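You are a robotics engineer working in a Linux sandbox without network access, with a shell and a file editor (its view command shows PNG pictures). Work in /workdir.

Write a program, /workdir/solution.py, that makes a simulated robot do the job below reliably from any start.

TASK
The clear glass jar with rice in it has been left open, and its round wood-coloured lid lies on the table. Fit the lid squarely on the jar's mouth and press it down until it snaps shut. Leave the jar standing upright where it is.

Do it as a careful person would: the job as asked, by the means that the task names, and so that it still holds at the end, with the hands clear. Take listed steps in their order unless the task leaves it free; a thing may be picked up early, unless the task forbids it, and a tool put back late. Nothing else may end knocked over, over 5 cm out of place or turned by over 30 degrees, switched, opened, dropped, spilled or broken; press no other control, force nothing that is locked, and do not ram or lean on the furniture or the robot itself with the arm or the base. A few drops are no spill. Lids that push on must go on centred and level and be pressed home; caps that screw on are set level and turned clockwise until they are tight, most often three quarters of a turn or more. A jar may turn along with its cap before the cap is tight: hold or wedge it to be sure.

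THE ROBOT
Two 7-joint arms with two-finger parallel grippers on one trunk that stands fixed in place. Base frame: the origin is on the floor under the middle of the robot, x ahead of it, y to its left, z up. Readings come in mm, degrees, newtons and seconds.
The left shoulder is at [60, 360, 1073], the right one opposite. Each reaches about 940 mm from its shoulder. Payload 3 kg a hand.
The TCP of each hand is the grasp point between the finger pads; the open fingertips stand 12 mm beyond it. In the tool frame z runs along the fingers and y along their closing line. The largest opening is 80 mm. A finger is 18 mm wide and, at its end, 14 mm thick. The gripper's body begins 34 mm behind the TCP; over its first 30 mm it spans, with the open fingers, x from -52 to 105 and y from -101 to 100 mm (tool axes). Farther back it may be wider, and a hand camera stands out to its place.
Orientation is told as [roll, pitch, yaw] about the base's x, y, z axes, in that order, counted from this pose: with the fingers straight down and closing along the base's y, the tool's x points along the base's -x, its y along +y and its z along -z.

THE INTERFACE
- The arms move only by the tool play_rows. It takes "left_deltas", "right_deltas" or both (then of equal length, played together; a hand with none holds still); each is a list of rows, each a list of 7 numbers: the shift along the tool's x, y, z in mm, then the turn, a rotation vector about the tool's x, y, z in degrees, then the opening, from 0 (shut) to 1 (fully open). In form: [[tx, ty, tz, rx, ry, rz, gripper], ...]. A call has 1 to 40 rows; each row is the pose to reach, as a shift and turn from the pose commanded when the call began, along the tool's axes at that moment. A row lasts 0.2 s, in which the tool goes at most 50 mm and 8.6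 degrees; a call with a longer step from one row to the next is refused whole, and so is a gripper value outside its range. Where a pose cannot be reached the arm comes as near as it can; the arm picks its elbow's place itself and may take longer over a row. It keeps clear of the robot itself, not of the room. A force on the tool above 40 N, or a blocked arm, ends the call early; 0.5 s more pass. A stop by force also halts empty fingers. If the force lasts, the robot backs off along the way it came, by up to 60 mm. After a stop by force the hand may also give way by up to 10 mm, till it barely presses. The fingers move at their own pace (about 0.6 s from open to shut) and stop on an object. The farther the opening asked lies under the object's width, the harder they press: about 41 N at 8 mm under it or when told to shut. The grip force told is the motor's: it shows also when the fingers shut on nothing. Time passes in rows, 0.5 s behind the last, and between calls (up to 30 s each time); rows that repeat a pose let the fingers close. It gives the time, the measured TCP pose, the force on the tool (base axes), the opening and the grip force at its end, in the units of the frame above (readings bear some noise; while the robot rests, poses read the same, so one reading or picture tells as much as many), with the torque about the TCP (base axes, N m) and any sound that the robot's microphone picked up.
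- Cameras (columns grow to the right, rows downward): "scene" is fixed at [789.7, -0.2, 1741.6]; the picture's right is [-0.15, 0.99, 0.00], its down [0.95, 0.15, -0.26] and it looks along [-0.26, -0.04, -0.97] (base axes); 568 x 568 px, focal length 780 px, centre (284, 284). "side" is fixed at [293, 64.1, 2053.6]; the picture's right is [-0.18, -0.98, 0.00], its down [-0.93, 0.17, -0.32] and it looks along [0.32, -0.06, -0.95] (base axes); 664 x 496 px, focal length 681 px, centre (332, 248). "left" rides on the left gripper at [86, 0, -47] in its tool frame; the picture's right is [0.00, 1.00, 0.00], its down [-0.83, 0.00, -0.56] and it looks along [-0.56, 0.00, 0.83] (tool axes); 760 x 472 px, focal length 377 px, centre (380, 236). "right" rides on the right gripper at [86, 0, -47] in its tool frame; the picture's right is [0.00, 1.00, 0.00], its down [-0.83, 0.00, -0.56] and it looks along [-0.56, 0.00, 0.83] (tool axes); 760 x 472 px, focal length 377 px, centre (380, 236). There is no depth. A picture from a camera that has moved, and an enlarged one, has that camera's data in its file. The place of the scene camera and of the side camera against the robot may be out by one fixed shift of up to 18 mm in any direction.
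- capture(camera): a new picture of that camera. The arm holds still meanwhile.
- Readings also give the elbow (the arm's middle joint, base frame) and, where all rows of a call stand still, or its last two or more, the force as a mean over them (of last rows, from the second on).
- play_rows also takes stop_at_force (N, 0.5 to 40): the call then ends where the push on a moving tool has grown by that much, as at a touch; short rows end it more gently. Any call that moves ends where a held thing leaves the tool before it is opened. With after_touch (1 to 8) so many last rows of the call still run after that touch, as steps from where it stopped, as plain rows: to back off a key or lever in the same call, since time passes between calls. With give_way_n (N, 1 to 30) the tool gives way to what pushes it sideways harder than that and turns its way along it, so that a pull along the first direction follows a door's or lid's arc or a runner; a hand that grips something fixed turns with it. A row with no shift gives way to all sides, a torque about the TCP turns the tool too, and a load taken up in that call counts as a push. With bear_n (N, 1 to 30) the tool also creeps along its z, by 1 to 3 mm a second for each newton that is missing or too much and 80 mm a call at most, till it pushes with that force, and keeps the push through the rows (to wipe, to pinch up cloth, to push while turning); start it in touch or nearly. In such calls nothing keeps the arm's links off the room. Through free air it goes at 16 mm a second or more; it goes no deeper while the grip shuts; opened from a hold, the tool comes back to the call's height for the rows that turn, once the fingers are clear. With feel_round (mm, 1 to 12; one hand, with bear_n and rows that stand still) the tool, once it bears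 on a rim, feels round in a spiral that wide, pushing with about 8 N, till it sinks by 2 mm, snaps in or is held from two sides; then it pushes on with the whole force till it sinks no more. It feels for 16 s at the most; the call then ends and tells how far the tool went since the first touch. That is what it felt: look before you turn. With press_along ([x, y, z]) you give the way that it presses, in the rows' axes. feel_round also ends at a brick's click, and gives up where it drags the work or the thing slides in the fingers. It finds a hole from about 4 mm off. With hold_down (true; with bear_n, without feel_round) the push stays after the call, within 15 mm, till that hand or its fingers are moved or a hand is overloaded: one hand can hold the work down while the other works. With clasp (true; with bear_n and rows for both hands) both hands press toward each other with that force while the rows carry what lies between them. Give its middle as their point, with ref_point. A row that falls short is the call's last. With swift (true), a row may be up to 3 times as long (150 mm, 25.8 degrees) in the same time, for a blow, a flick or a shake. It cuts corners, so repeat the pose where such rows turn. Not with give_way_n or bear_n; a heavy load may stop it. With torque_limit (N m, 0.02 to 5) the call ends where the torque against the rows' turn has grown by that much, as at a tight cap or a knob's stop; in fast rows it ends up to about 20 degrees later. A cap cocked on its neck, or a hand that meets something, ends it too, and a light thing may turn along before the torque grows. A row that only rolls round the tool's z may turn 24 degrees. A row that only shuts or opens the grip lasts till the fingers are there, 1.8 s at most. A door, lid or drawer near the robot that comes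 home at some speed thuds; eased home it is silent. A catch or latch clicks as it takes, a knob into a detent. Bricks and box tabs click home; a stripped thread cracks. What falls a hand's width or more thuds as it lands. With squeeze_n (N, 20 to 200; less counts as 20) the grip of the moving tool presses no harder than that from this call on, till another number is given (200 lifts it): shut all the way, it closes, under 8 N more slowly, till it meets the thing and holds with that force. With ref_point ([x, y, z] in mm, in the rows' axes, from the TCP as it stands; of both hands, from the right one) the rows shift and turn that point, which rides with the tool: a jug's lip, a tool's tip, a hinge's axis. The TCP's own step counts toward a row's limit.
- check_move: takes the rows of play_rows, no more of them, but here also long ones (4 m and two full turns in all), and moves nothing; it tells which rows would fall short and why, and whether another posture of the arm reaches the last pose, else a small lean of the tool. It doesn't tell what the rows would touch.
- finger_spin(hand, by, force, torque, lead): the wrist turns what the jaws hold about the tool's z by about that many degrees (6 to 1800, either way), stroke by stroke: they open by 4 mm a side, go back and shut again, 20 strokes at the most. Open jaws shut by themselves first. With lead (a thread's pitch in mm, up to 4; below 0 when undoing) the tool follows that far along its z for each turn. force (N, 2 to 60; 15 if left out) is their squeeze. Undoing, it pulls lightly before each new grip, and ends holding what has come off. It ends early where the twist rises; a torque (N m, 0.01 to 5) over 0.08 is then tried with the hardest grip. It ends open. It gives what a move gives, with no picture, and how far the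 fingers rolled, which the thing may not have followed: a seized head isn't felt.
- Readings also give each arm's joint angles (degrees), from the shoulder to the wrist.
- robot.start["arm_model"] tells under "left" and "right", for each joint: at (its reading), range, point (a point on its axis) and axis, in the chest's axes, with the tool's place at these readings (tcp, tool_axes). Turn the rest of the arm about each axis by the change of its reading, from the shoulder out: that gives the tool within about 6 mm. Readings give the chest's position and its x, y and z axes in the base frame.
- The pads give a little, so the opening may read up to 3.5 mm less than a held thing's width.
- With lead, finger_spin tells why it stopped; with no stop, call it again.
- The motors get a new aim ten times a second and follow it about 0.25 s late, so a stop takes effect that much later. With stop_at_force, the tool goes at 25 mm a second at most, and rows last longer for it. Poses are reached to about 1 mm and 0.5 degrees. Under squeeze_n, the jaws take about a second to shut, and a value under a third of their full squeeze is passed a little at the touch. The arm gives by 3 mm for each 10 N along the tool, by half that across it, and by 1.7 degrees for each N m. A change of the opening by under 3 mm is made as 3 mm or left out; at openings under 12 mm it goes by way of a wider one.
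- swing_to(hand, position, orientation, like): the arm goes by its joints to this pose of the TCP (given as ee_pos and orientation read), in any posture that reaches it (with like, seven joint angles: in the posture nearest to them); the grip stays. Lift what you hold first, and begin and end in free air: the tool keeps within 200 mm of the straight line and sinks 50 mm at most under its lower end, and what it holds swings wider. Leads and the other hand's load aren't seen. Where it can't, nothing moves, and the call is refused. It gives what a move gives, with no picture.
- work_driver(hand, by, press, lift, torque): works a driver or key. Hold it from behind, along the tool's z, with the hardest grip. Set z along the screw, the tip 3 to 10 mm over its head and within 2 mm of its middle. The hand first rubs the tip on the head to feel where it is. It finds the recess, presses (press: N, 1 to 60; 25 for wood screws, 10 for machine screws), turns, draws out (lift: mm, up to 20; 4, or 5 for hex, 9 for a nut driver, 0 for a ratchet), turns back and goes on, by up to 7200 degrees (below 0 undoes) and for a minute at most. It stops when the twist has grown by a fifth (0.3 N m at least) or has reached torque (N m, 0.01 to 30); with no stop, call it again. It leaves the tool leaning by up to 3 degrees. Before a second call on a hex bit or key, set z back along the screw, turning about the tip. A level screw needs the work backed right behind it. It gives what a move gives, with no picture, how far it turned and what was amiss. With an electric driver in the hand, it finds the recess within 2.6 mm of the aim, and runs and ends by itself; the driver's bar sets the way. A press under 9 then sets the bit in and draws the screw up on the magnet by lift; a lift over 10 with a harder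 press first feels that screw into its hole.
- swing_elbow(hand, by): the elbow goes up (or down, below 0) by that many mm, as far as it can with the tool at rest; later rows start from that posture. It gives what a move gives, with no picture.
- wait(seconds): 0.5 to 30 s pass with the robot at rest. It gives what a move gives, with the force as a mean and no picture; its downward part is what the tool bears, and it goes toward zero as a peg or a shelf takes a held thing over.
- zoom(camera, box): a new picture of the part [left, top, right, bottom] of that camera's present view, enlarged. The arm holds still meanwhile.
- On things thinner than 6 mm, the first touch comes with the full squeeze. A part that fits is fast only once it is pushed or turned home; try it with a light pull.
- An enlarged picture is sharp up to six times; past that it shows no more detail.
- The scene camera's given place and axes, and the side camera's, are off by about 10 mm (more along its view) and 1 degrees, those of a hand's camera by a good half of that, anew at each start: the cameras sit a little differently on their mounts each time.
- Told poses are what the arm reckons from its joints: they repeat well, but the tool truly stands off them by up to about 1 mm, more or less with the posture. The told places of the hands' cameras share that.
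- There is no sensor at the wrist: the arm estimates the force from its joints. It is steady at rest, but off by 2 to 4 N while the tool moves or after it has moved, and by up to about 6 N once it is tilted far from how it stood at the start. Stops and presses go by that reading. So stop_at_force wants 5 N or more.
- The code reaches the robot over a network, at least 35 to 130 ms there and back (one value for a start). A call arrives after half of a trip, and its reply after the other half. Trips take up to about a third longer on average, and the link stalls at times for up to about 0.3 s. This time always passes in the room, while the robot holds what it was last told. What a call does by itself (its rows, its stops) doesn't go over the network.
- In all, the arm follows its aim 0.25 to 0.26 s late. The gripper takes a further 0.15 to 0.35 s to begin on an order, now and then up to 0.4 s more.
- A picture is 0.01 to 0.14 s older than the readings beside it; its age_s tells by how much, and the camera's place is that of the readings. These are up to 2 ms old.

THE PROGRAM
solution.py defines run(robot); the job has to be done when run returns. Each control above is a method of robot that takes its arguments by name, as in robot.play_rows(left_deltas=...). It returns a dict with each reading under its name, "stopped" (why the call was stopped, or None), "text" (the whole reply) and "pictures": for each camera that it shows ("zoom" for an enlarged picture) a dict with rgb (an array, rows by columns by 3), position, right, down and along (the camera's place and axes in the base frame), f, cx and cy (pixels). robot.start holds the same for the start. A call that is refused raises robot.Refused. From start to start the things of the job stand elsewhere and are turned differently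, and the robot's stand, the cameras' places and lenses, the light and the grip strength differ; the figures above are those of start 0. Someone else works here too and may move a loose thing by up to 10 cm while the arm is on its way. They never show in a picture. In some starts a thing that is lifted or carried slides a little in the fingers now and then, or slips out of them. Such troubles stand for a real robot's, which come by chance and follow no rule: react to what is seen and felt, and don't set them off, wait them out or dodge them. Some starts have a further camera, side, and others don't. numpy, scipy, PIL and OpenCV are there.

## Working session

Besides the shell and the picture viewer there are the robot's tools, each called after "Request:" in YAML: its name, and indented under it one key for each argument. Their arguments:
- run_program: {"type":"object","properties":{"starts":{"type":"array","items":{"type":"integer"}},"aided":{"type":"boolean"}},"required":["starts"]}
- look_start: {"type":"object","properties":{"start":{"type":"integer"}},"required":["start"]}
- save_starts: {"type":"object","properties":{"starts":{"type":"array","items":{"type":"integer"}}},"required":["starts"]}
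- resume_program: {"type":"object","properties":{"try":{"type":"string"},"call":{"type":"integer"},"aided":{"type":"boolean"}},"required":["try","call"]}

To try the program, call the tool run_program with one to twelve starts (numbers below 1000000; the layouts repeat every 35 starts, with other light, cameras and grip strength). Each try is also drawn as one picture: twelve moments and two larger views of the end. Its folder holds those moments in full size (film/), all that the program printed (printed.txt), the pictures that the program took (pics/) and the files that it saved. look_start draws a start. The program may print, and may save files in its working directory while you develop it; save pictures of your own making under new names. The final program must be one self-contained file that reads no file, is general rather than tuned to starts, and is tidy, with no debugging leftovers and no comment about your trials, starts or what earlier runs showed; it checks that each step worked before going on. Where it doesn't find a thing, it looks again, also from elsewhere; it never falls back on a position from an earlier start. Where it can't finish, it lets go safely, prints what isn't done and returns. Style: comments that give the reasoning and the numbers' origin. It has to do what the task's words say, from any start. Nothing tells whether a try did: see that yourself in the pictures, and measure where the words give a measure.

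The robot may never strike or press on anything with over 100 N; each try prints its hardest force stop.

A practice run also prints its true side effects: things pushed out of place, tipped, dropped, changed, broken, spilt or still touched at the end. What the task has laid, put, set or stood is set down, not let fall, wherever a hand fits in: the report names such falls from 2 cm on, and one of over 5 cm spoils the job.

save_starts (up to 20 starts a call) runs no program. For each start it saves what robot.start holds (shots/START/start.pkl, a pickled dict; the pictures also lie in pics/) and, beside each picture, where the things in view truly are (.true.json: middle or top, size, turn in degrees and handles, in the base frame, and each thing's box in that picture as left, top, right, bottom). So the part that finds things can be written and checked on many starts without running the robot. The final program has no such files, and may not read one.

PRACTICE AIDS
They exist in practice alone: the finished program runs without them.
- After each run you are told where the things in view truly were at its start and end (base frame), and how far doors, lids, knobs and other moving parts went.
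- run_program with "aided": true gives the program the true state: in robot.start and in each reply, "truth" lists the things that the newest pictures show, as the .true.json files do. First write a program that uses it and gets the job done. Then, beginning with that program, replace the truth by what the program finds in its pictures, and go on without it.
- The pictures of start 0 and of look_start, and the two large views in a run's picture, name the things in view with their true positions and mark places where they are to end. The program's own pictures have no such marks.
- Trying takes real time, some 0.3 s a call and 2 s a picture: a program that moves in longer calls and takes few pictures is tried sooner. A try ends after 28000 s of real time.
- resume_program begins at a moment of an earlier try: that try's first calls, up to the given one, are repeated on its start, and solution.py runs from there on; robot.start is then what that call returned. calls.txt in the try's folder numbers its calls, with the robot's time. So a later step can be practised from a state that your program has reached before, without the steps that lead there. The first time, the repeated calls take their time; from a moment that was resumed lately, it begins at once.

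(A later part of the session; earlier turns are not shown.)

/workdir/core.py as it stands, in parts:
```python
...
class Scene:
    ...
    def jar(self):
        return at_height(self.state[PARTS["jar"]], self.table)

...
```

```bash
cd /workdir && sed -n 420,800p core.py
```

```text
    def __init__(self, picture, thing, state, table):
        self.picture, self.thing, self.table = picture, thing, table
        self.edges, feature, self.least_slope = LOOKS[thing]
        image = feature(picture)
        self.slopes = -np.dstack([cv2.Sobel(image, -1, 1, 0), cv2.Sobel(image, -1, 0, 1)]) / 8
        self.slopes[finger_mask(corrected(picture, state))] = np.nan

    def frame(self, state):
        values = state[PARTS[self.thing]]
        if self.thing == "jar":
            return at_height(values, self.table), np.eye(3)
        return values[:3], turn([*values[3:], 0])

    def outline(self, state):
        """The edge points in view, their pixels, their normals in the picture,
        and the pixels per mm."""
        (origin, axes), camera = self.frame(state), corrected(self.picture, state)
        eye = (camera["position"] - origin) @ axes
        points, normals, tangents = self.edges(eye).swapaxes(0, 1)
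        pixels, across, along = (project(camera, origin + (points + step) @ axes.T)
                                 for step in (0, normals, tangents))
        length = np.linalg.norm(along - pixels, axis=1) + 1e-9
        normals = (along - pixels)[:, ::-1] * [1, -1] / length[:, None]
        normals *= np.sign(np.sum((across - pixels) * normals, 1, keepdims=True))
        scale = camera["f"] / np.linalg.norm(points - eye, axis=1)
        # An edge seen nearly end-on has no usable direction.
        seen = np.isfinite(sample(self.slopes, pixels[None])[0, :, 0]) & (length > 0.35 * scale)
        if seen.sum() < 40:
            raise OutOfSight
        return points[seen], pixels[seen], normals[seen], scale[seen]

    def pixels(self, state, points, changes):
        """Where the points show for each of some changes to the state, whose turns are small."""
        (origin, axes), camera = self.frame(state), corrected(self.picture, state)
        own = changes[:, None, PARTS[self.thing]]
        own = np.pad(own, ((0, 0), (0, 0), (0, 6 - own.shape[2])))
        moved = sum(changes[:, PARTS[camera["name"] + part]] for part in (" mount", " pose"))
        moved = moved.reshape(-1, 2, 3) @ [camera["right"], camera["down"], camera["along"]]
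        levers = points @ axes.T
        places = origin + levers + own[..., :3] + np.cross(np.radians(own[..., 3:]), levers)
        rays = places - camera["position"] - moved[:, :1]
        return project(camera, camera["position"] + rays - np.cross(np.radians(moved[:, 1:]), rays))

    def search(self, belief, covariance, random):
        """Of many states within the uncertainty, drawn in narrowing rounds,
        the one whose outline lies on the most edges, give or take half a mm."""
        state, prior = belief, np.linalg.inv(covariance)
        for breadth, count in ((1.3, 8000), (0.4, 2000), (0.15, 1000)):
            points, _, normals, scale = self.outline(state)
            draws = breadth * random.multivariate_normal(0 * state, covariance, count)
            draws[0] = 0
            pixels, across = self.pixels(state, points, draws), scale[:, None] * normals
            falls = np.max([np.sum(sample(self.slopes, pixels + mm * across) * normals, -1)
                            for mm in (-0.5, 0, 0.5)], 0)
            support = np.nansum(np.tanh(falls / (1.5 * self.least_slope)), 1)
            change = state + draws - belief
            state = state + draws[np.argmax(support - np.sum(change @ prior * change, 1) / 2)]
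        return state

    def match(self, guess, width, state):
        """Draw each point of the guessed outline to the clearest edge within
        about `width` mm.  Gives for each: whether there is one, how far it lies
        from the guess and from the state, and how the point moves with the
        state.  All are in mm at the thing, but never finer than 1.7 pixels."""
        points, pixels, normals, scale = self.outline(guess)
        scale = np.maximum(scale, 1.7)[:, None]
        offsets = np.linspace(-2.5, 2.5, 51) * width
        line = pixels[:, None] + offsets[:, None] * (scale * normals)[:, None]
        along = (scale * normals[:, ::-1] * [1, -1])[:, None]
        falls = np.mean([np.sum(sample(self.slopes, line + mm * along) * normals[:, None], -1)
                         for mm in np.linspace(-1.5, 1.5, 7)], 0)
        inner = falls[:, 1:-1]
        peaks = np.where((inner > falls[:, :-2]) & (inner >= falls[:, 2:]), inner, 0)
        peaks[peaks < self.least_slope] = 0
        offset = offsets[1 + np.argmax(peaks * np.exp(-(offsets[1:-1] / width) ** 2 / 2), 1)]
        nudges = 0.01 * np.eye(len(state) + 1, len(state), -1)      # the first row is no change
        places = np.sum((self.pixels(state, points, nudges) - pixels) * normals / scale, -1)
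        swell = PARTS[self.picture["name"] + " swell"]
        places += (state + nudges)[:, swell]
        return (peaks.any(1), offset - guess[swell], offset - places[0],
                (places[1:] - places[0]).T / 0.01)


class Scene:
    """What is known of the things and the cameras: an iterated Kalman filter."""

    def __init__(self):
        size = max(part.stop for part in PARTS.values())
        self.state, self.covariance = np.zeros(size), np.eye(size)
        self.table = BENCH_HEIGHT
        self.least_share = 0.6
        self.random = np.random.default_rng(0)

    @property
    def lid(self):
        return self.state[PARTS["lid"]][:3].copy()

    @property
    def lid_tilt(self):
        return np.r_[self.state[PARTS["lid"]][3:], 0]

    @property
    def lid_is_up(self):
        return self.lid[2] > self.table + JAR_HEIGHT / 2

    @property
    def jar(self):
        return at_height(self.state[PARTS["jar"]], self.table)

    def corrected(self, pictures):
        return [corrected(picture, self.state) for picture in pictures]

    def assume(self, name, values, errors):
        """Forget what was known of one part and start from a guess."""
        part = PARTS[name]
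        self.state[part] = values
        self.covariance[part, :] = self.covariance[:, part] = 0
        self.loosen(name, errors)

    def loosen(self, name, errors):
        self.covariance[PARTS[name], PARTS[name]] += np.diag(np.square(errors))

    def locate(self, pictures, thing, guess=None, errors=None):
        """Whether all the pictures show the thing near a new guess, or else where
        it is believed to be.  If so they refine the state; if not, nothing changes."""
        before = self.state.copy(), self.covariance.copy()
        if guess is not None:
            self.assume(thing, guess, errors)
        for hand in SIDES:
            self.assume(hand + " pose", 0, POSE_ERROR)
            self.assume(hand + " swell", 0, [0.7 if thing == "lid" else 0.2])
        # The search is random and may take one face of the glass for the other, which
        # costs a quarter of the outline; then it is repeated and the best fit is kept.
        belief, fits = (self.state, self.covariance), []
        enough = 0.85 if thing == "jar" else self.least_share
        try:
            while len(fits) < 5 and all(fit[0] <= enough for fit in fits):
                self.state, self.covariance = belief
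                fits.append((*self.fit(pictures, thing), self.state, self.covariance))
        except OutOfSight:
            fits.append((0, 0, *before))
        share, surprise, self.state, self.covariance = max(fits, key=lambda fit: fit[0])
        # A true match has most of its outline on edges (bare background gives under
        # a fifth) and lies within seven standard deviations of what was believed.
        if share > self.least_share and surprise < 7:
            return True
        # Glare that hides part of an outline won't go away, so a near miss lowers the demand.
        if share > 0.45:
            self.least_share = max(self.least_share - 0.04, 0.45)
        self.state, self.covariance = before
        return False

    def fit(self, pictures, thing):
        """Fit the state to the outlines by least squares that discount outliers.
        Tells the share that matched in the worst picture, and by how many
        standard deviations the state moved."""
        belief, prior, noise = self.state, np.linalg.inv(self.covariance), 0.7
        sightings = [Sighting(picture, thing, belief, self.table) for picture in pictures]
        guesses = [sighting.search(belief, self.covariance, self.random) for sighting in sightings]
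        # The jar's two faces lie 3 mm apart and must not be mixed up.
        for stage, width in enumerate((3, 3, 1.5, 1, noise) if thing == "lid" else [noise] * 3):
            if stage >= 2:      # perspective being steep, it takes two steps to reach the guesses
                guesses = [self.state] * len(sightings)
            matches = [sighting.match(guess, width, self.state)
                       for sighting, guess in zip(sightings, guesses)]
            found, misses, wanted, jacobian = map(np.concatenate, zip(*matches))
            for tolerance in width * np.array([1.5, 1, 0.7, 0.6, 0.6]):
                weights = found / (noise * (1 + (misses / tolerance) ** 2)) ** 2
                information = prior + jacobian.T @ (weights[:, None] * jacobian)
                step = np.linalg.solve(
                    information, prior @ (belief - self.state) + jacobian.T @ (weights * wanted))
                misses = wanted - jacobian @ step
            self.state = self.state + step
        self.covariance = np.linalg.inv(information)
        share = min(np.mean(found & (abs(wanted - jacobian @ step) < noise))
                    for found, _, wanted, jacobian in matches)
        return share, np.sqrt((self.state - belief) @ prior @ (self.state - belief))


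# ---------------------------------------------------------------- moving

class Arms:
    """Moves in the base frame.  Rows count from the commanded pose, which the
    robot does not tell, so it is tracked here as each hand's `aim`."""

    def __init__(self, robot):
        self.robot, self.reading = robot, robot.start
        self.aims = self.poses()
        self.gaps = dict.fromkeys(SIDES, 80.0)
        self.snapped = False

    def poses(self):
        flip = np.diag([-1.0, 1.0, -1.0])       # the tool's axes at zero roll, pitch and yaw
        return {hand: (np.array(self.reading[hand + "_ee_pos"], float),
                       Rotation.from_euler("xyz", self.reading[hand + "_orientation"],
                                           degrees=True).as_matrix() @ flip) for hand in SIDES}

    def force(self, hand):
        return np.array(self.reading[hand + "_wrist_force"], float)

    def lag(self, hand):
        """How far the hand stands off its aim: the arm gives like a spring."""
        return self.poses()[hand][0] - self.aims[hand][0]

    def listen(self, reply):
        self.snapped |= "snap" in str(reply.get("heard"))

    def picture(self, hand):
        """A picture by the hand's camera, with where its own fingers were."""
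        reply = self.robot.capture(camera=hand)
        self.listen(reply)
        return {**reply["pictures"][hand], "name": hand,
                "hand": (*self.poses()[hand], self.reading[hand + "_finger_gap"])}

    def lost_touch(self):
        """Whether the last call ended because a hand no longer felt the lid in its grip."""
        return "left the tool" in str(self.reading["stopped"])

    def row(self, hand, pose):
        tcp, axes = self.aims[hand]
        return np.r_[(pose[0] - tcp) @ axes, turn_between(axes, pose[1]),
                     self.gaps[hand] / 80].tolist()

    def play(self, path, **options):
        """Run through a list of {hand: pose}; False if that was stopped."""
        for first in range(0, len(path), 40):
            part = path[first:first + 40]
            rows = {hand + "_deltas": [self.row(hand, poses[hand]) for poses in part]
                    for hand in part[0]}
            self.reading = self.robot.play_rows(**rows, **options)
            self.listen(self.reading)
            if self.reading["stopped"]:
                self.aims.update({hand: self.poses()[hand] for hand in part[0]})
                return False
            self.aims.update(part[-1])
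        return True

    def glide(self, goals, speed, **options):
        """Go straight to the goals at `speed` (mm/s), 7 degrees a row at most."""
        legs = {hand: (*self.aims[hand], tcp - self.aims[hand][0],
                       turn_between(self.aims[hand][1], axes))
                for hand, (tcp, axes) in goals.items()}
        rows = 1 + int(max(max(np.linalg.norm(shift) / (0.2 * speed), np.linalg.norm(rotvec) / 7)
                           for _, _, shift, rotvec in legs.values()))
        return self.play([{hand: (tcp + part * shift, axes @ turn(part * rotvec))
                           for hand, (tcp, axes, shift, rotvec) in legs.items()}
                          for part in np.arange(1, rows + 1) / rows], **options)

    def insist(self, goals, speed):
        """Glide to the goals, also where fingertips part from the lid on the way."""
        for _ in range(4):
            if self.glide(goals, speed):
                return
            if not self.lost_touch():
                break
        raise Setback("a hand was stopped at the lid")

    def move(self, goals, speed=170, **options):
        """Go through free air and check the arrival (normally within 1 mm)."""
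        for _ in range(2):
            if not self.glide(goals, speed, **options):
                raise Setback("a hand was stopped on its way")
            if all(np.linalg.norm(self.lag(hand)) < 3 for hand in goals):
                return
            self.aims.update({hand: self.poses()[hand] for hand in goals})
        raise Setback("a hand did not get where it was sent")

    def touch(self, hand, depth):
        """Lower the fingertips by up to `depth` until they bear lightly on
        something, and tell its height.  At 8 mm/s the late stop adds 4 N.  The
        force reading is rough, so the touch counts only if the hand then stays
        behind an aim 3 mm lower."""
        tcp, axes = self.aims[hand]
        while not self.glide({hand: (tcp - depth * UP, axes)}, 8, stop_at_force=5):
            self.glide({hand: (self.aims[hand][0] - 3 * UP, axes)}, 8)
            if self.lag(hand)[2] > 1.5:
                tcp, axes = self.poses()[hand]
                return (tcp + axes @ LOWEST_EDGE)[2]
        raise Setback("the fingertips did not meet the lid")


# ---------------------------------------------------------------- the job

# Where the hands look from, one after another: TCP x, |y| and z, and how far
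# they point inward.  The first sees the whole strip of table within reach, the
# others look closer, further out to the sides, and from the sides inward.
LOOKOUTS = [(520, 170, 1130, 10), (640, 130, 1130, 0), (480, 300, 1180, -20), (640, 300, 1100, 55)]


class Job:
    """The steps of the job, each with its check."""

    def __init__(self, robot):
        self.robot, self.arms, self.scene = robot, Arms(robot), Scene()
        self.clasping = False
        self.jar_alarms = 0
        self.taken_from = None                  # the hold in which the lid left the table
        self.room = lambda point: np.inf        # see room_on_table; no limit until it is mapped

    @property
    def hold(self):
        return hold_of(self.arms.aims)

    def attempt(self):
        """Look afresh with empty hands and go on from there; True once the jar is shut."""
        self.withdraw()
        pictures = self.survey()
        if not self.scene.lid_is_up:
            if self.slide_if_needed(pictures):
                return False
            self.pick_up()
            self.put_on_jar()
        for _ in range(3):
            if self.lies_square() and self.press():
                return True
            self.take_off_jar()
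            self.put_on_jar()
        raise Setback("the lid keeps lying askew on the jar")

    # ---- looking

    def look(self, hands=SIDES):
        return [self.arms.picture(hand) for hand in hands]

    def find_jar(self, pictures):
        """Place the jar by its rice, to about 12 mm; the glass shows well only from close by."""
        spot = rice_spot(self.scene.corrected(pictures), self.scene.table)
        if spot is not None:
            self.scene.assume("jar", spot[:2], [12, 12])
        return spot is not None

    def find_lid(self, pictures):
        """Look for the lid on the table, and then at the height of the jar's mouth."""
        scene, views = self.scene, self.scene.corrected(pictures)
        return any(scene.locate(some, "lid", [*spot, 0, 0], errors)
                   for height, errors in ((0, [10, 10, 8, 0.5, 0.5]), (SEAT, [8, 8, 3, 5, 5]))
                   for spot in lid_spots(views, scene.table + height)
                   for some in (pictures, pictures[:1], pictures[1:]))

    def go_to_lookout(self, x, y, z, toe_in):
        self.arms.gaps = dict.fromkeys(SIDES, CLASP_GAP)
        self.arms.move({hand: hand_pose(np.array([x, side * y, z]), -side * toe_in, 5)
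                        for hand, side in SIDES.items()})

    def survey(self):
        """Find jar and lid afresh; gives the pictures that were taken."""
        if not self.scene.lid_is_up:
            # A wrong calibration may have caused a setback; picking up renews it anyway.
            for hand in SIDES:
                self.scene.assume(hand + " mount", 0, MOUNT_ERROR)
        jar_found, lid_found, taken = False, False, []
        for lookout in LOOKOUTS:
            self.go_to_lookout(*lookout)
            pictures = self.look()
            taken += pictures
            jar_found = jar_found or self.find_jar(pictures)
            lid_found = lid_found or self.find_lid(pictures)
            if jar_found and lid_found:
                return taken
        raise Setback("the lid was not found" if jar_found else "the jar was not found")

    def check_lid(self, pictures):
        """It has to be where it was, or a nudge away."""
        scene = self.scene
        if not (scene.locate(pictures, "lid")
                or scene.locate(pictures, "lid", [*scene.lid, 0, 0], [4, 4, 2, 0.5, 0.5])):
            raise Setback("the lid does not show where it was")

    def check_jar(self, pictures):
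        """If it has been moved it may stand in the hands' way.  From low down the
        rice places it only to some 30 mm, so after two alarms the survey counts."""
        spot = rice_spot(self.scene.corrected(pictures), self.scene.table)
        if spot is not None and apart(spot, self.scene.jar) > 35 and self.jar_alarms < 2:
            self.jar_alarms += 1
            raise Setback("the jar seems to have been moved")

    # ---- getting the lid

    def slide_if_needed(self, pictures):
        """Where two hands can't get at the lid, slide it with two fingertips
```

```bash
cd /workdir && sed -n 800,1200p core.py
```

```text
        """Where two hands can't get at the lid, slide it with two fingertips
        on its top: they grip it better than the table does.  True if it did."""
        lid, jar, arms = self.scene.lid, self.scene.jar, self.arms
        self.room = room = room_on_table(self.scene.corrected(pictures), lid, jar)
        within_reach = plan_pick(lid, jar, margin=3) is not None
        if within_reach and room(lid) > LID_RADIUS + 18:        # a finger's width all round
            return False
        # A slide ends some 5 mm off, so aim for more than is needed; in need, take any place.
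        demands = [(12, 30), (7, 23)] + ([] if within_reach else [(10, 10), (6, 0)])
        plan = plan_slide(lid, jar, room, demands)
        if plan is None:
            if within_reach:
                return False
            raise Setback("the lid lies where the hands can't get at it")
        shift, hand, azimuth, lean = plan
        on_top = {hand: hand_pose(lid + LID_HEIGHT * UP, azimuth, lean, LOWEST_EDGE)}
        # The camera looks past the fingertips, so they have to point at the lid.
        fingers = on_top[hand][1][:, 2]
        arms.move(shifted(on_top, 190 * fingers / fingers[2]))
        pictures = self.look([hand])
        self.check_lid(pictures)
        self.check_jar(pictures)
        arms.gaps[hand] = 40.0      # two contacts well apart keep the lid from turning
        arms.move(shifted(on_top, self.scene.lid - lid + 190 * UP))
        arms.move(shifted(on_top, self.scene.lid - lid + 15 * UP), stop_at_force=10)
        arms.touch(hand, 35)
        if not arms.glide(shifted({hand: arms.aims[hand]}, shift - UP), 25, stop_at_force=20):
            raise Setback("the hand was stopped while it slid the lid")
        return True

    def pick_up(self):
        """Come down on the lid in stages, checking that all is still in place."""
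        scene, arms = self.scene, self.arms
        facing = plan_pick(scene.lid, scene.jar)

        def round_lid(height, spread=SPREAD_FREE):
            return clasp(scene.lid + (CLASP_HEIGHT + height) * UP, facing, CLASP_LEAN, spread)

        # The hands turn to face each other well apart and above the jar's rim.
        arms.move(round_lid(190, spread=100))
        pictures = self.look()
        self.check_lid(pictures)
        self.check_jar(pictures)
        arms.move(round_lid(190))
        for height in (100, 35):
            arms.move(round_lid(height), stop_at_force=10)
            self.check_lid(self.look())

        # The pictures leave the height open by some 5 mm, too much for a 13 mm rim.
        arms.move({"right": round_lid(30, spread=0)["right"]}, 80)
        scene.table = arms.touch("right", 25) - LID_HEIGHT
        scene.assume("lid", [*at_height(scene.lid, scene.table), 0, 0], [3, 3, 0.3, 0.1, 0.1])
        arms.move(shifted({"right": arms.aims["right"]}, 10 * UP), 50)
        arms.move(round_lid(25), 80)
        arms.move(round_lid(0), stop_at_force=8)

        # Two looks calibrate the cameras for close work: at the lid lying level
        # at the height just felt, and at the lid where the fingertips hold it.
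        for hand in SIDES:
            scene.loosen(hand + " mount", [2, 2, 2, 0.1, 0.1, 0.1])
        self.check_lid(self.look())
        self.grip(round_lid(0, SPREAD_TIGHT))
        self.taken_from = self.hold
        self.see_held_lid(self.look())

    def grip(self, poses, speed=15):
        """Close the four fingertips in on the rim.  The squeeze bends one arm
        up and the other down, which would tilt the lid; that is trimmed out."""
        arms, self.clasping = self.arms, True
        arms.insist(poses, speed)
        trim = (arms.lag("right")[2] - arms.lag("left")[2]) / 2
        arms.insist({hand: (tcp + SIDES[hand] * trim * UP, axes)
                     for hand, (tcp, axes) in poses.items()}, speed)
        if self.felt_lid() is None:
            raise Setback("the lid is not felt between the fingertips")

    def squeezes(self):
        """Whether the lid keeps the hands from their aims: by over 10 mm in all
        if it sits well, by less if it has tilted."""
        return self.clasping and sum(self.arms.lag(hand) @ inward(axes)
                                     for hand, (_, axes) in self.arms.aims.items()) < -3

    def felt_lid(self):
        """The lid's place and tilt by the four fingertips, or None unless they lie on
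        a circle of its size: with nothing between them theirs would be 4 mm smaller."""
        if not self.clasping:
            return None
        tips = np.array([
            tcp + axes @ (LEADING_EDGE + [0, side * self.arms.reading[hand + "_finger_gap"] / 2, 0])
            for hand, (tcp, axes) in self.arms.poses().items() for side in (-1, 1)])
        middle = tips.mean(0)
        level, height = (tips - middle)[:, :2], (tips - middle)[:, 2]
        centre = np.linalg.lstsq(2 * level, np.sum(level ** 2, 1), rcond=None)[0]
        if abs(np.linalg.norm(level - centre, axis=1).mean() - CONTACT_RADIUS) > 1.5:
            return None
        slope = np.linalg.lstsq(level, height, rcond=None)[0]
        tilt = np.degrees([slope[1], -slope[0], 0])
        origin = middle + [*centre, slope @ centre] - CLASP_HEIGHT * turn(tilt)[:, 2]
        return np.r_[origin, tilt[:2]]

    # ---- carrying it and setting it in

    def carry(self, centre, facing, lean, trim=0.0, **options):
        """Move the clasp as a whole, by some 9 mm and 2 degrees a row, easing
        in and out so as not to jerk the lid."""
        if spare_reach(clasp(centre, facing, lean, SPREAD_TIGHT)) < 0:
            raise Setback("the lid would have to go beyond the arms' reach")
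        for _ in range(4):
            start = self.hold
            change = np.r_[centre, facing, lean, trim] - start
            rows = 2 + int(max(np.linalg.norm(change[:3]) / 9, *abs(change[3:]) / 2))
            parts = np.arange(1, rows + 1) / rows
            holds = start + np.outer(parts - 0.1 * np.sin(2 * np.pi * parts), change)
            path = [clasp(hold[:3], hold[3], hold[4], SPREAD_TIGHT, hold[5]) for hold in holds]
            if not self.arms.play(path, **options):
                self.catch()
            elif not self.squeezes():
                raise Setback("the lid has left the fingertips")
            else:
                return
        raise Setback("the lid keeps slipping")

    def lift_to(self, height):
        self.carry(at_height(self.hold, height), *self.hold[3:])

    def catch(self):
        """A stop leaves the arms slack, so squeeze again at once and see how the lid
        sits.  Its side ends 6.5 mm above the contacts: after a slide of 4 mm it
        had better be taken anew, unless it is over the mouth already."""
        slipped, hold, scene = self.arms.lost_touch(), self.hold, self.scene
        self.grip(clasp(hold[:3], hold[3], hold[4], SPREAD_TIGHT), 60)
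        if not slipped:
            raise Setback("a hand was stopped while carrying the lid")
        self.see_held_lid(self.look())
        print("The grip slipped and was renewed.")
        if self.felt_lid()[2] - scene.lid[2] > 4 and apart(scene.lid, scene.jar) > 10:
            raise Setback("the lid has slid too far to be carried on")

    def see_held_lid(self, pictures):
        """It may have slid or tilted between the fingertips, so the pictures decide."""
        felt = self.felt_lid()
        if felt is None or not self.scene.locate(pictures, "lid", felt, [0.6, 0.6, 3, 4, 4]):
            raise Setback("the lid does not show between the fingertips")

    def put_on_jar(self):
        """Bring the held lid to the jar and set it in, following the jar if it is moved."""
        for _ in range(3):
            if self.bring_to_jar() and self.set_in():
                return
            print("The jar does not show where it was; looking for it.")
            self.seek_jar()
        raise Setback("the jar does not show under the lid")

    def bring_to_jar(self):
        """Stop 60 mm short of the jar or past it, whichever keeps the lid over
        the table: straight above it the two cameras face each other and would
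        leave the jar's place between them open.  True if the jar shows."""
        scene = self.scene
        above = scene.jar + (JAR_HEIGHT + 55) * UP
        if self.hold[2] < above[2]:
            self.lift_to(above[2])
        short, past = (above + way * heading(plan_hold(above)[0]) for way in (-60, 60))
        stop = past if self.room(short) < LID_RADIUS and plan_hold(past)[1] <= 45 else short
        facing, lean = plan_hold(stop)
        # The cameras hang 2 mm lower for each further degree of lean, and pass over the jar.
        self.carry(stop + 2 * max(lean - 40, 0) * UP, facing, lean)
        pictures = self.look()
        self.see_held_lid(pictures)
        return scene.locate(pictures, "jar", scene.jar[:2], [12, 12])

    def seek_jar(self):
        """Look for the jar with the lid in hand.  The cameras then look
        sideways, so do it from high up on one side and then on the other."""
        height, was = self.scene.table + 280, self.scene.jar
        self.lift_to(height)
        for y in sorted((-150, 150), key=lambda y: -abs(y - was[1])):
            centre = np.array([min(was[0], 700), y, height])
            self.carry(centre, *plan_hold(centre))
            if self.find_jar(self.look()):
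                return

    def steer_lid(self, goal):
        """Move both hands as one body so that the lid, as last seen, comes
        level at `goal`.  False if it slipped on the way."""
        lid, arms = self.scene.lid, self.arms
        done = arms.glide(shifted(tilted(arms.aims, lid, -self.scene.lid_tilt), goal - lid), 15)
        if not done:
            self.catch()
        return done

    def set_in(self):
        """Centre and level the lid over the mouth, lower it onto its seat and
        let go.  False, with the lid still held, if the jar is not there."""
        scene = self.scene
        over = scene.jar + (JAR_HEIGHT + 18 + CLASP_HEIGHT) * UP
        self.carry(over, *plan_hold(over))
        self.arms.snapped = False
        # The seal has 1 mm of play in the mouth; the plug's edge leads it in from 2 mm.
        for play in (1, 1, 1, 1.3, 1.6, 2, 2):
            pictures = self.look()
            self.see_held_lid(pictures)
            if not scene.locate(pictures, "jar"):
                return False
            if apart(scene.lid, scene.jar) > play or np.linalg.norm(scene.lid_tilt) > 1.5 * play:
                self.steer_lid(scene.jar + (JAR_HEIGHT + 6) * UP)
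            elif self.steer_lid(scene.jar + SEAT * UP) or self.arms.snapped:
                break
        else:
            raise Setback("the lid could not be centred over the mouth")
        # A lid that has snapped in already must not be lifted again: the jar would come along.
        if not self.arms.snapped:
            pictures = self.look()
            self.see_held_lid(pictures)
            if not scene.locate(pictures, "jar", scene.lid[:2], [2, 2]):
                return False
        self.let_go()
        return True

    def let_go(self):
        """Relax the arms where they stand, so that they drag nothing, then part them."""
        standing, self.clasping = self.arms.poses(), False
        self.arms.glide(standing, 10)
        self.arms.insist({hand: (tcp - 14 * inward(axes), axes)
                          for hand, (tcp, axes) in standing.items()}, 20)

    def look_at_mouth(self):
        """Find the lid on the jar from close by on both sides; hands that are
        elsewhere come down there from above."""
        scene, arms = self.scene, self.arms
        centre = at_height(scene.lid, scene.table + SEAT + CLASP_HEIGHT + 10)
        beside = clasp(centre, *plan_hold(centre), 70)
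        if any(np.linalg.norm(arms.aims[hand][0] - beside[hand][0]) > 60 for hand in SIDES):
            self.withdraw()
            arms.gaps = dict.fromkeys(SIDES, CLASP_GAP)
            arms.move(clasp(centre + 70 * UP, *plan_hold(centre), 100))
        arms.move(beside, 80)
        pictures = self.look()
        if not any(scene.locate(pictures, "lid", [*scene.lid, 0, 0], errors)
                   for errors in ([4, 4, 3, 4, 4], [7, 7, 4, 9, 9])):
            raise Setback("the lid does not show on the jar")

    def lies_square(self):
        """With one edge of its plug up on the rim, the lid would be at least
        4 mm high and 5 degrees off level, and it could not have snapped."""
        self.look_at_mouth()
        scene = self.scene
        return self.arms.snapped or (scene.lid[2] < scene.table + SEAT + 2.5
                                     and np.linalg.norm(scene.lid_tilt) < 2.5)

    def take_off_jar(self):
        """Clasp the lid as it lies on the jar, lift it off and level it."""
        print("The lid lies askew on the jar; taking it up again.")
        self.look_at_mouth()
        scene, arms = self.scene, self.arms
        centre = scene.lid + CLASP_HEIGHT * UP
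        wide, tight = (tilted(clasp(centre, *plan_hold(centre), spread), scene.lid, scene.lid_tilt)
                       for spread in (60, SPREAD_TIGHT))
        arms.move(wide, 40)
        self.grip(tight)
        if not arms.glide(shifted(arms.aims, 25 * UP), 15):
            self.catch()
        self.see_held_lid(self.look())
        self.steer_lid(scene.lid)

    # ---- pressing it home

    def press(self):
        """Press the lid's middle with shut fingers while the other hand watches.
        False, without pressing, if the first touch finds the lid off its seat."""
        scene, arms = self.scene, self.arms
        top = scene.lid + LID_HEIGHT * UP
        how = plan_fingertips([top])
        if how is None:
            raise Setback("the lid on the jar is out of reach")
        hand, azimuth, lean = how
        watcher, = set(SIDES) - {hand}
        arms.move(clasp(top + 40 * UP, *plan_hold(top), 110))
        view = -60 * SIDES[watcher]
        arms.move({watcher: hand_pose(top + 25 * UP - 160 * heading(view), view, 40)})
        arms.gaps[hand] = 0.0
        arms.move({hand: hand_pose(top + 40 * UP, azimuth, lean, LOWEST_EDGE)})
        arms.move({hand: hand_pose(top + 10 * UP, azimuth, lean, LOWEST_EDGE)}, 50)
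        self.check_lid(self.look([watcher]))
        unloaded = arms.force(hand)
        felt = arms.touch(hand, 18) - LID_HEIGHT
        if not arms.snapped and felt > scene.table + SEAT + 4:
            return False

        # Each 3 mm add about 5 N.  A push fit takes up to 24 N, and the robot stops
        # at 40.  The bending arm also pushes sideways, which could tip the jar;
        # yielding by 0.2 mm/N, about the arm's own give, takes that out.
        for _ in range(10):
            push = arms.force(hand) - unloaded
            if push[2] > (20 if arms.snapped else 30):
                break
            step = np.r_[0.2 * push[:2], -3]
            if not arms.glide(shifted({hand: arms.aims[hand]}, step), 10):
                break
        arms.glide({hand: arms.poses()[hand]}, 20)
        arms.move(shifted({hand: arms.aims[hand]}, 60 * UP), 80)
        if not arms.snapped:
            raise Setback("no snap was heard")
        if (not scene.locate(self.look([watcher]), "lid", [*scene.lid, 0, 0], [2, 2, 2, 2, 2])
                or scene.lid[2] > felt + 1.5 or np.linalg.norm(scene.lid_tilt) > 2.5):
            raise Setback("the lid does not show level and home after the snap")
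        return True

    # ---- leaving

    def put_back(self):
        """Set the held lid down where it was taken from, going over the jar's top."""
        place, posture = self.taken_from[:3], self.taken_from[3:]
        if apart(self.hold, place) > 15:
            height = self.scene.table + 260
            self.lift_to(height)
            self.carry(at_height(place, height), *posture)
        # A lid that has slid or tilted meets the table early, which ends the last stretch.
        # 15 N is beyond what the squeeze and the reading's error vary by.
        last = min(self.hold[2] - place[2], 30) * UP
        self.carry(place + last, *posture, stop_at_force=15)
        self.arms.glide(shifted(self.arms.aims, -last), 15, stop_at_force=15)

    def withdraw(self):
        """Free the hands, and lift them straight up until all of them is over the jar's top."""
        if self.squeezes() and self.taken_from is not None and not self.arms.snapped:
            self.put_back()
        if self.clasping:
            self.let_go()
        clear = self.scene.table + 280
        low = {hand: (at_height(tcp, clear), axes)
               for hand, (tcp, axes) in self.arms.aims.items() if tcp[2] < clear}
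        if low:
            self.arms.move(low, 120)

    def leave(self):
        """End with empty hands well away."""
        self.withdraw()
        self.go_to_lookout(*LOOKOUTS[0])
        return True


def persevere(robot, step, times):
    """Repeat a step until it tells that it is done, so many times at most."""
    for _ in range(times):
        try:
            if step():
                return True
        except (Setback, robot.Refused) as setback:
            print(f"Setback: {setback}.")
    return False


def run(robot):
    job = Job(robot)
    shut = persevere(robot, job.attempt, 12)
    if not persevere(robot, job.leave, 3):
        print("Not done: the hands could not be drawn back.")
    print("The lid has snapped shut on the jar." if shut else "Not done: the jar is not shut.")
```

```bash
cd /workdir && python - <<'E'
s=open('core.py').read()
a='"""Free the hands, and lift them straight up until all of them is over the jar\'s top."""'
b='"""Free the hands, and lift them straight up until they are wholly above the jar."""'
assert a in s
open('core.py','w').write(s.replace(a,b))
E
cp core.py solution.py && python -m py_compile solution.py && python -m pyflakes solution.py 2>/dev/null; cmp core.py solution.py && md5sum solution.py; grep -n "open(\|pickle\|truth" solution.py
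```

```text
9b5a4803ec386e7fcc53fd93231a04c3  solution.py
```

Request:
run_program:
  starts: [151,152,153,154,155,156,157,158,159,160,161,162]

```text
start 151: the program ran to its end; ended at 75 s after 59 calls; force stops 0; side effects: none; picture: runs/025_start151/film.png
truly, at the start (base frame, mm): glass storage jar middle [651.0, 180.0, 882.0], turned 123.0 degrees; lid middle [700.0, -70.0, 813.0], turned -90.0 degrees
truly, at the end (base frame, mm): glass storage jar middle [651.0, 180.0, 882.0], turned 123.0 degrees; lid middle [651.0, 180.0, 968.0], turned -125.0 degrees
The lid has snapped shut on the jar.

start 152: the program ran to its end; ended at 102 s after 70 calls; force stops 0; side effects: none; picture: runs/025_start152/film.png
truly, at the start (base frame, mm): glass storage jar middle [769.0, 10.0, 882.0], turned -66.0 degrees
truly, at the end (base frame, mm): glass storage jar middle [769.0, 10.0, 882.0], turned -67.0 degrees; lid middle [769.0, 10.0, 968.0], turned -137.0 degrees
The lid has snapped shut on the jar.

start 153: the program ran to its end; ended at 105 s after 70 calls; force stops 0; side effects: none; picture: runs/025_start153/film.png
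truly, at the start (base frame, mm): glass storage jar middle [625.0, 58.0, 882.0], turned 0.0 degrees; lid middle [700.0, -170.0, 813.0], turned -90.0 degrees
truly, at the end (base frame, mm): glass storage jar middle [625.0, 58.0, 882.0], turned 0.0 degrees; lid middle [625.0, 58.0, 967.0], turned -132.0 degrees
The lid has snapped shut on the jar.

start 154: the program ran to its end; ended at 81 s after 59 calls; force stops 0; side effects: none; picture: runs/025_start154/film.png
truly, at the start (base frame, mm): glass storage jar middle [705.0, 161.0, 882.0], turned -84.0 degrees; lid middle [700.0, -170.0, 813.0], turned -90.0 degrees
truly, at the end (base frame, mm): glass storage jar middle [705.0, 161.0, 882.0], turned -84.0 degrees; lid middle [705.0, 161.0, 968.0], turned -109.0 degrees
The lid has snapped shut on the jar.

start 155: the program ran to its end; ended at 104 s after 71 calls; force stops 0; side effects: none; picture: runs/025_start155/film.png
truly, at the start (base frame, mm): glass storage jar middle [766.0, 146.0, 882.0], turned 162.0 degrees; lid middle [750.0, -70.0, 813.0], turned -90.0 degrees
truly, at the end (base frame, mm): glass storage jar middle [766.0, 146.0, 882.0], turned 162.0 degrees; lid middle [766.0, 146.0, 968.0], turned -139.0 degrees
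The lid has snapped shut on the jar.

start 156: the program ran to its end; ended at 103 s after 77 calls; force stops 0; side effects: none; picture: runs/025_start156/film.png
truly, at the start (base frame, mm): glass storage jar middle [801.0, 33.0, 882.0], turned -32.0 degrees; lid middle [750.0, -170.0, 813.0], turned -90.0 degrees
truly, at the end (base frame, mm): glass storage jar middle [801.0, 33.0, 882.0], turned -32.0 degrees; lid middle [801.0, 33.0, 968.0], turned -128.0 degrees
The grip slipped and was renewed.
The lid has snapped shut on the jar.

start 157: the program ran to its end; ended at 102 s after 71 calls; force stops 0; side effects: none; picture: runs/025_start157/film.png
truly, at the start (base frame, mm): glass storage jar middle [782.0, 149.0, 882.0], turned -120.0 degrees; lid middle [750.0, -70.0, 813.0], turned -90.0 degrees
truly, at the end (base frame, mm): glass storage jar middle [782.0, 149.0, 882.0], turned -120.0 degrees; lid middle [782.0, 148.0, 968.0], turned -131.0 degrees
The lid has snapped shut on the jar.

start 158: the program ran to its end; ended at 87 s after 60 calls; force stops 0; side effects: none; picture: runs/025_start158/film.png
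truly, at the start (base frame, mm): glass storage jar middle [654.0, 173.0, 882.0], turned 20.0 degrees; lid middle [700.0, -120.0, 813.0], turned -90.0 degrees
truly, at the end (base frame, mm): glass storage jar middle [654.0, 173.0, 882.0], turned 20.0 degrees; lid middle [654.0, 173.0, 967.0], turned -125.0 degrees
The lid has snapped shut on the jar.

start 159: the program ran to its end; ended at 81 s after 60 calls; force stops 0; side effects: none; picture: runs/025_start159/film.png
truly, at the start (base frame, mm): glass storage jar middle [797.0, 100.0, 882.0], turned 59.0 degrees; lid middle [750.0, -120.0, 813.0], turned -90.0 degrees
truly, at the end (base frame, mm): glass storage jar middle [797.0, 100.0, 882.0], turned 59.0 degrees; lid middle [797.0, 100.0, 968.0], turned -136.0 degrees
The lid has snapped shut on the jar.

start 160: the program ran to its end; ended at 101 s after 70 calls; force stops 0; side effects: none; picture: runs/025_start160/film.png
truly, at the start (base frame, mm): glass storage jar middle [735.0, -13.0, 882.0], turned 77.0 degrees; lid middle [700.0, -170.0, 813.0], turned -90.0 degrees
truly, at the end (base frame, mm): glass storage jar middle [735.0, -13.0, 882.0], turned 77.0 degrees; lid middle [735.0, -13.0, 968.0], turned -136.0 degrees
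The lid has snapped shut on the jar.

start 161: the program ran to its end; ended at 100 s after 68 calls; force stops 0; side effects: none; picture: runs/025_start161/film.png
truly, at the start (base frame, mm): glass storage jar middle [734.0, 213.0, 882.0], turned 108.0 degrees; lid middle [800.0, -120.0, 813.0], turned -90.0 degrees
truly, at the end (base frame, mm): glass storage jar middle [734.0, 213.0, 882.0], turned 107.0 degrees; lid middle [734.0, 213.0, 968.0], turned -140.0 degrees
The jar does not show where it was; looking for it.
The lid has snapped shut on the jar.

start 162: the program ran to its end; ended at 108 s after 70 calls; force stops 0; side effects: none; picture: runs/025_start162/film.png
truly, at the start (base frame, mm): glass storage jar middle [647.0, 111.0, 882.0], turned 178.0 degrees; lid middle [750.0, -120.0, 813.0], turned -90.0 degrees
truly, at the end (base frame, mm): glass storage jar middle [647.0, 111.0, 882.0], turned 178.0 degrees; lid middle [647.0, 111.0, 968.0], turned -133.0 degrees
truly, parts that move: left soft finger tip turns from 0 (shut) to 40 (open) degrees: -0 at the start, -0 to -0 on the way, -0 at the end; left soft finger upper link turns from 0 (shut) to 40 (open) degrees: -0.1 at the start, -0.1 to -0.1 on the way, -0.1 at the end
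The lid has snapped shut on the jar.
```

View /workdir/runs/025_start161/film.png

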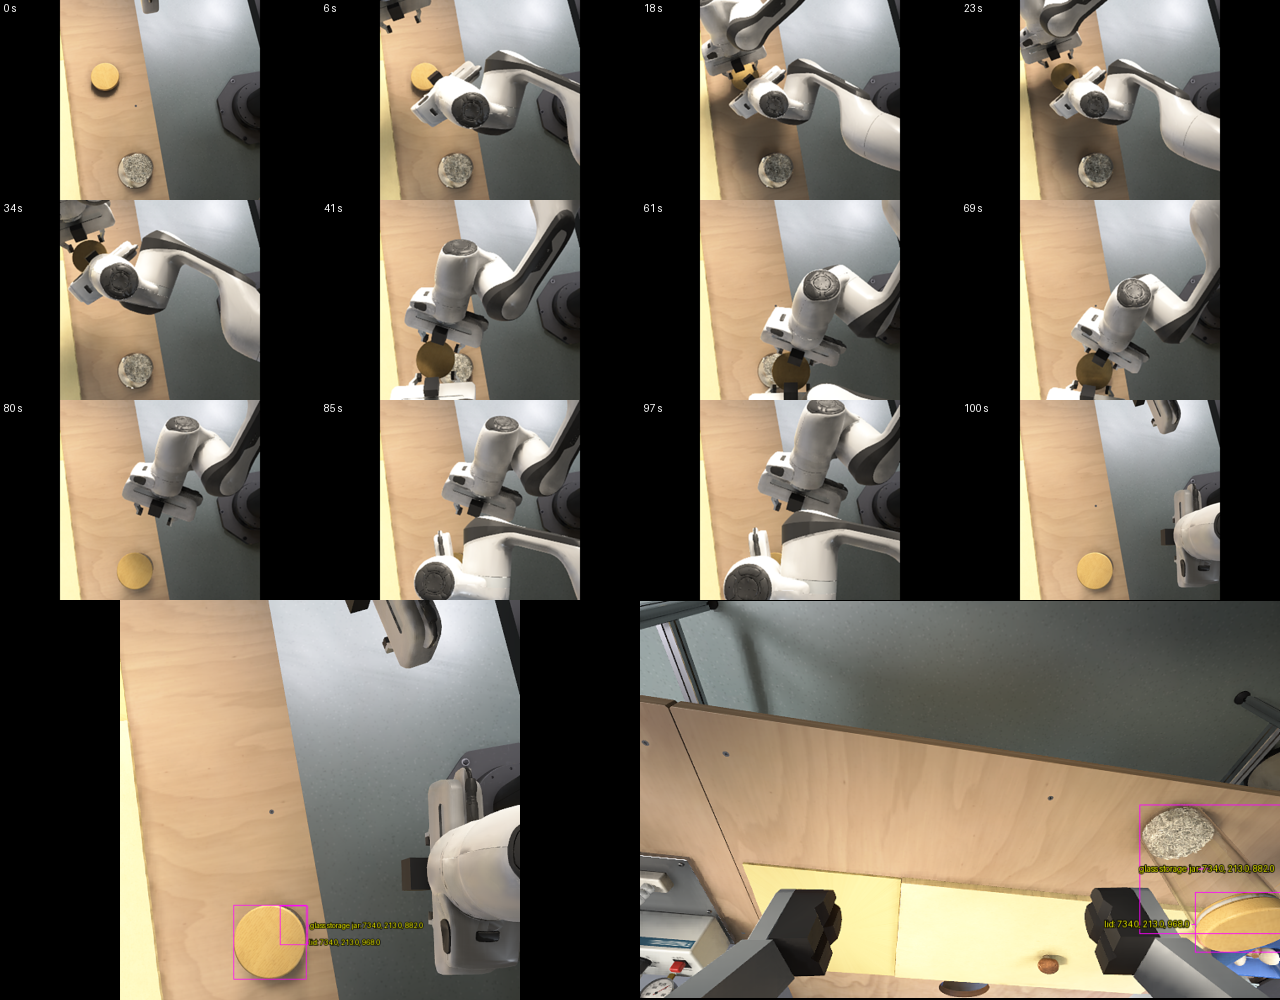

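```bash
cd /workdir && cat runs/025_start161/calls.txt | cut -c1-220; cat runs/025_start161/printed.txt
```

```text
1 2.0 s play_rows
2 2.0 s capture
3 2.1 s capture
4 6.3 s play_rows
5 6.4 s capture
6 6.5 s capture
7 8.0 s play_rows
8 12.2 s play_rows
9 12.2 s capture
10 12.3 s capture
11 16.0 s play_rows
12 16.1 s capture
13 16.1 s capture
14 17.8 s play_rows
15 19.9 s play_rows
16 20.8 s play_rows
17 21.8 s play_rows
18 23.0 s play_rows
19 24.5 s play_rows
20 24.6 s capture
21 24.7 s capture
22 27.1 s play_rows
23 27.9 s play_rows
24 28.1 s capture
25 28.2 s capture
26 34.1 s play_rows
27 41.5 s play_rows
28 41.5 s capture
29 41.6 s capture
30 44.1 s play_rows
31 52.3 s play_rows
32 52.3 s capture
33 52.4 s capture
34 61.1 s play_rows
35 62.7 s play_rows
36 62.8 s capture
37 62.8 s capture
38 65.9 s play_rows
39 66.0 s capture
40 66.1 s capture
41 68.6 s play_rows
42 68.7 s capture
43 68.7 s capture
44 71.6 s play_rows
45 71.6 s capture
46 71.7 s capture
47 74.0 s play_rows
48 74.9 s play_rows
49 75.9 s play_rows
50 77.0 s play_rows
51 77.1 s capture
52 77.1 s capture
53 78.9 s play_rows
54 79.8 s play_rows
55 83.8 s play_rows
56 85.0 s play_rows
57 85.0 s capture
58 87.7 s play_rows
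59 88.7 s play_rows
60 89.7 s play_rows
61 90.6 s play_rows
62 91.6 s play_rows
63 92.6 s play_rows
64 93.9 s play_rows
65 95.3 s play_rows
66 95.4 s capture
67 97.0 s play_rows
68 99.5 s play_rows
The jar does not show where it was; looking for it.
The lid has snapped shut on the jar.
```

Request:
run_program:
  starts: [163,164,165,166,167,168,169,170,171,172,173,174]

```text
start 163: the program ran to its end; ended at 169 s after 126 calls; force stops 0; side effects: none; picture: runs/026_start163/film.png
truly, at the start (base frame, mm): glass storage jar middle [694.0, 214.0, 882.0], turned 116.0 degrees; lid middle [750.0, -70.0, 813.0], turned -90.0 degrees
truly, at the end (base frame, mm): glass storage jar middle [694.0, 214.0, 882.0], turned 116.0 degrees; lid middle [694.0, 214.0, 967.0], turned -112.0 degrees
Setback: the lid does not show level and home after the snap.
Setback: the lid does not show level and home after the snap.
Setback: the lid does not show level and home after the snap.
The lid has snapped shut on the jar.

start 164: the program ran to its end; ended at 102 s after 71 calls; force stops 0; side effects: none; picture: runs/026_start164/film.png
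truly, at the start (base frame, mm): glass storage jar middle [758.0, 50.0, 882.0], turned 98.0 degrees; lid middle [750.0, -120.0, 813.0], turned -90.0 degrees
truly, at the end (base frame, mm): glass storage jar middle [758.0, 50.0, 882.0], turned 98.0 degrees; lid middle [758.0, 50.0, 968.0], turned -127.0 degrees
truly, parts that move: left soft finger tip turns from 0 (shut) to 40 (open) degrees: -0 at the start, -0 to -0 on the way, -0 at the end; left soft finger upper link turns from 0 (shut) to 40 (open) degrees: -0.1 at the start, -0.1 to -0.1 on the way, -0.1 at the end; left soft finger lower link turns from 0 (shut) to 40 (open) degrees: -0.1 at the start, -0.1 to -0.1 on the way, -0.1 at the end
The lid has snapped shut on the jar.

start 165: the program ran to its end; ended at 81 s after 63 calls; force stops 0; side effects: none; picture: runs/026_start165/film.png
truly, at the start (base frame, mm): glass storage jar middle [648.0, 72.0, 882.0], turned -173.0 degrees; lid middle [700.0, -170.0, 813.0], turned -90.0 degrees
truly, at the end (base frame, mm): glass storage jar middle [649.0, 72.0, 882.0], turned -174.0 degrees; lid middle [649.0, 72.0, 968.0], turned -132.0 degrees
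The grip slipped and was renewed.
The lid has snapped shut on the jar.

start 166: the program ran to its end; ended at 101 s after 70 calls; force stops 0; side effects: none; picture: runs/026_start166/film.png
truly, at the start (base frame, mm): glass storage jar middle [784.0, 59.0, 882.0], turned 68.0 degrees; lid middle [750.0, -120.0, 813.0], turned -90.0 degrees
truly, at the end (base frame, mm): glass storage jar middle [784.0, 59.0, 882.0], turned 68.0 degrees; lid middle [784.0, 59.0, 968.0], turned -133.0 degrees
truly, parts that move: left soft finger tip turns from 0 (shut) to 40 (open) degrees: -0 at the start, -0 to -0 on the way, -0 at the end; left soft finger upper link turns from 0 (shut) to 40 (open) degrees: -0.1 at the start, -0.1 to -0.1 on the way, -0.1 at the end
The lid has snapped shut on the jar.

start 167: the program ran to its end; ended at 81 s after 60 calls; force stops 0; side effects: none; picture: runs/026_start167/film.png
truly, at the start (base frame, mm): glass storage jar middle [689.0, 164.0, 882.0], turned 135.0 degrees; lid middle [700.0, -70.0, 813.0], turned -90.0 degrees
truly, at the end (base frame, mm): glass storage jar middle [689.0, 164.0, 882.0], turned 135.0 degrees; lid middle [689.0, 164.0, 968.0], turned -124.0 degrees
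The lid has snapped shut on the jar.

start 168: the program ran to its end; ended at 105 s after 71 calls; force stops 0; side effects: none; picture: runs/026_start168/film.png
truly, at the start (base frame, mm): glass storage jar middle [713.0, 41.0, 882.0], turned 87.0 degrees; lid middle [700.0, -120.0, 813.0], turned -90.0 degrees; egg middle [899.0, 458.0, 834.0], turned -167.0 degrees
truly, at the end (base frame, mm): glass storage jar middle [713.0, 41.0, 882.0], turned 87.0 degrees; lid middle [713.0, 41.0, 968.0], turned -134.0 degrees
truly, parts that move: left soft finger tip turns from 0 (shut) to 40 (open) degrees: -0 at the start, -0 to -0 on the way, -0 at the end; left soft finger upper link turns from 0 (shut) to 40 (open) degrees: -0.1 at the start, -0.1 to -0.1 on the way, -0.1 at the end; left soft finger lower link turns from 0 (shut) to 40 (open) degrees: -0.1 at the start, -0.1 to -0.1 on the way, -0.1 at the end
The lid has snapped shut on the jar.

start 169: the program ran to its end; ended at 79 s after 60 calls; force stops 0; side effects: none; picture: runs/026_start169/film.png
truly, at the start (base frame, mm): glass storage jar middle [728.0, 149.0, 882.0], turned -162.0 degrees; lid middle [700.0, -120.0, 813.0], turned -90.0 degrees
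truly, at the end (base frame, mm): glass storage jar middle [728.0, 149.0, 882.0], turned -162.0 degrees; lid middle [728.0, 149.0, 968.0], turned -132.0 degrees
The lid has snapped shut on the jar.

start 170: the program ran to its end; ended at 108 s after 71 calls; force stops 0; side effects: none; picture: runs/026_start170/film.png
truly, at the start (base frame, mm): glass storage jar middle [663.0, 96.0, 882.0], turned 63.0 degrees; lid middle [750.0, -120.0, 813.0], turned -90.0 degrees
truly, at the end (base frame, mm): glass storage jar middle [663.0, 96.0, 882.0], turned 63.0 degrees; lid middle [663.0, 96.0, 967.0], turned -124.0 degrees
The lid has snapped shut on the jar.

start 171: the program ran to its end; ended at 107 s after 70 calls; force stops 0; side effects: none; picture: runs/026_start171/film.png
truly, at the start (base frame, mm): glass storage jar middle [722.0, 222.0, 882.0], turned -21.0 degrees
truly, at the end (base frame, mm): glass storage jar middle [722.0, 222.0, 882.0], turned -21.0 degrees; lid middle [722.0, 222.0, 968.0], turned -120.0 degrees
The lid has snapped shut on the jar.

start 172: the program ran to its end; ended at 99 s after 71 calls; force stops 0; side effects: none; picture: runs/026_start172/film.png
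truly, at the start (base frame, mm): glass storage jar middle [806.0, 30.0, 882.0], turned 10.0 degrees; lid middle [750.0, -170.0, 813.0], turned -90.0 degrees
truly, at the end (base frame, mm): glass storage jar middle [806.0, 30.0, 882.0], turned 10.0 degrees; lid middle [806.0, 30.0, 968.0], turned -122.0 degrees
The lid has snapped shut on the jar.

start 173: the program ran to its end; ended at 79 s after 59 calls; force stops 0; side effects: none; picture: runs/026_start173/film.png
truly, at the start (base frame, mm): glass storage jar middle [795.0, 128.0, 882.0], turned -159.0 degrees; lid middle [750.0, -170.0, 813.0], turned -90.0 degrees
truly, at the end (base frame, mm): glass storage jar middle [795.0, 128.0, 882.0], turned -159.0 degrees; lid middle [795.0, 128.0, 968.0], turned -125.0 degrees
The lid has snapped shut on the jar.

start 174: the program ran to its end; ended at 102 s after 70 calls; force stops 0; side effects: none; picture: runs/026_start174/film.png
truly, at the start (base frame, mm): glass storage jar middle [738.0, 37.0, 882.0], turned -134.0 degrees; lid middle [700.0, -120.0, 813.0], turned -90.0 degrees
truly, at the end (base frame, mm): glass storage jar middle [738.0, 37.0, 882.0], turned -134.0 degrees; lid middle [738.0, 37.0, 968.0], turned -135.0 degrees
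truly, parts that move: left soft finger tip turns from 0 (shut) to 40 (open) degrees: -0 at the start, -0 to -0 on the way, -0 at the end; left soft finger upper link turns from 0 (shut) to 40 (open) degrees: -0.1 at the start, -0.1 to -0.1 on the way, -0.1 at the end
The lid has snapped shut on the jar.
```

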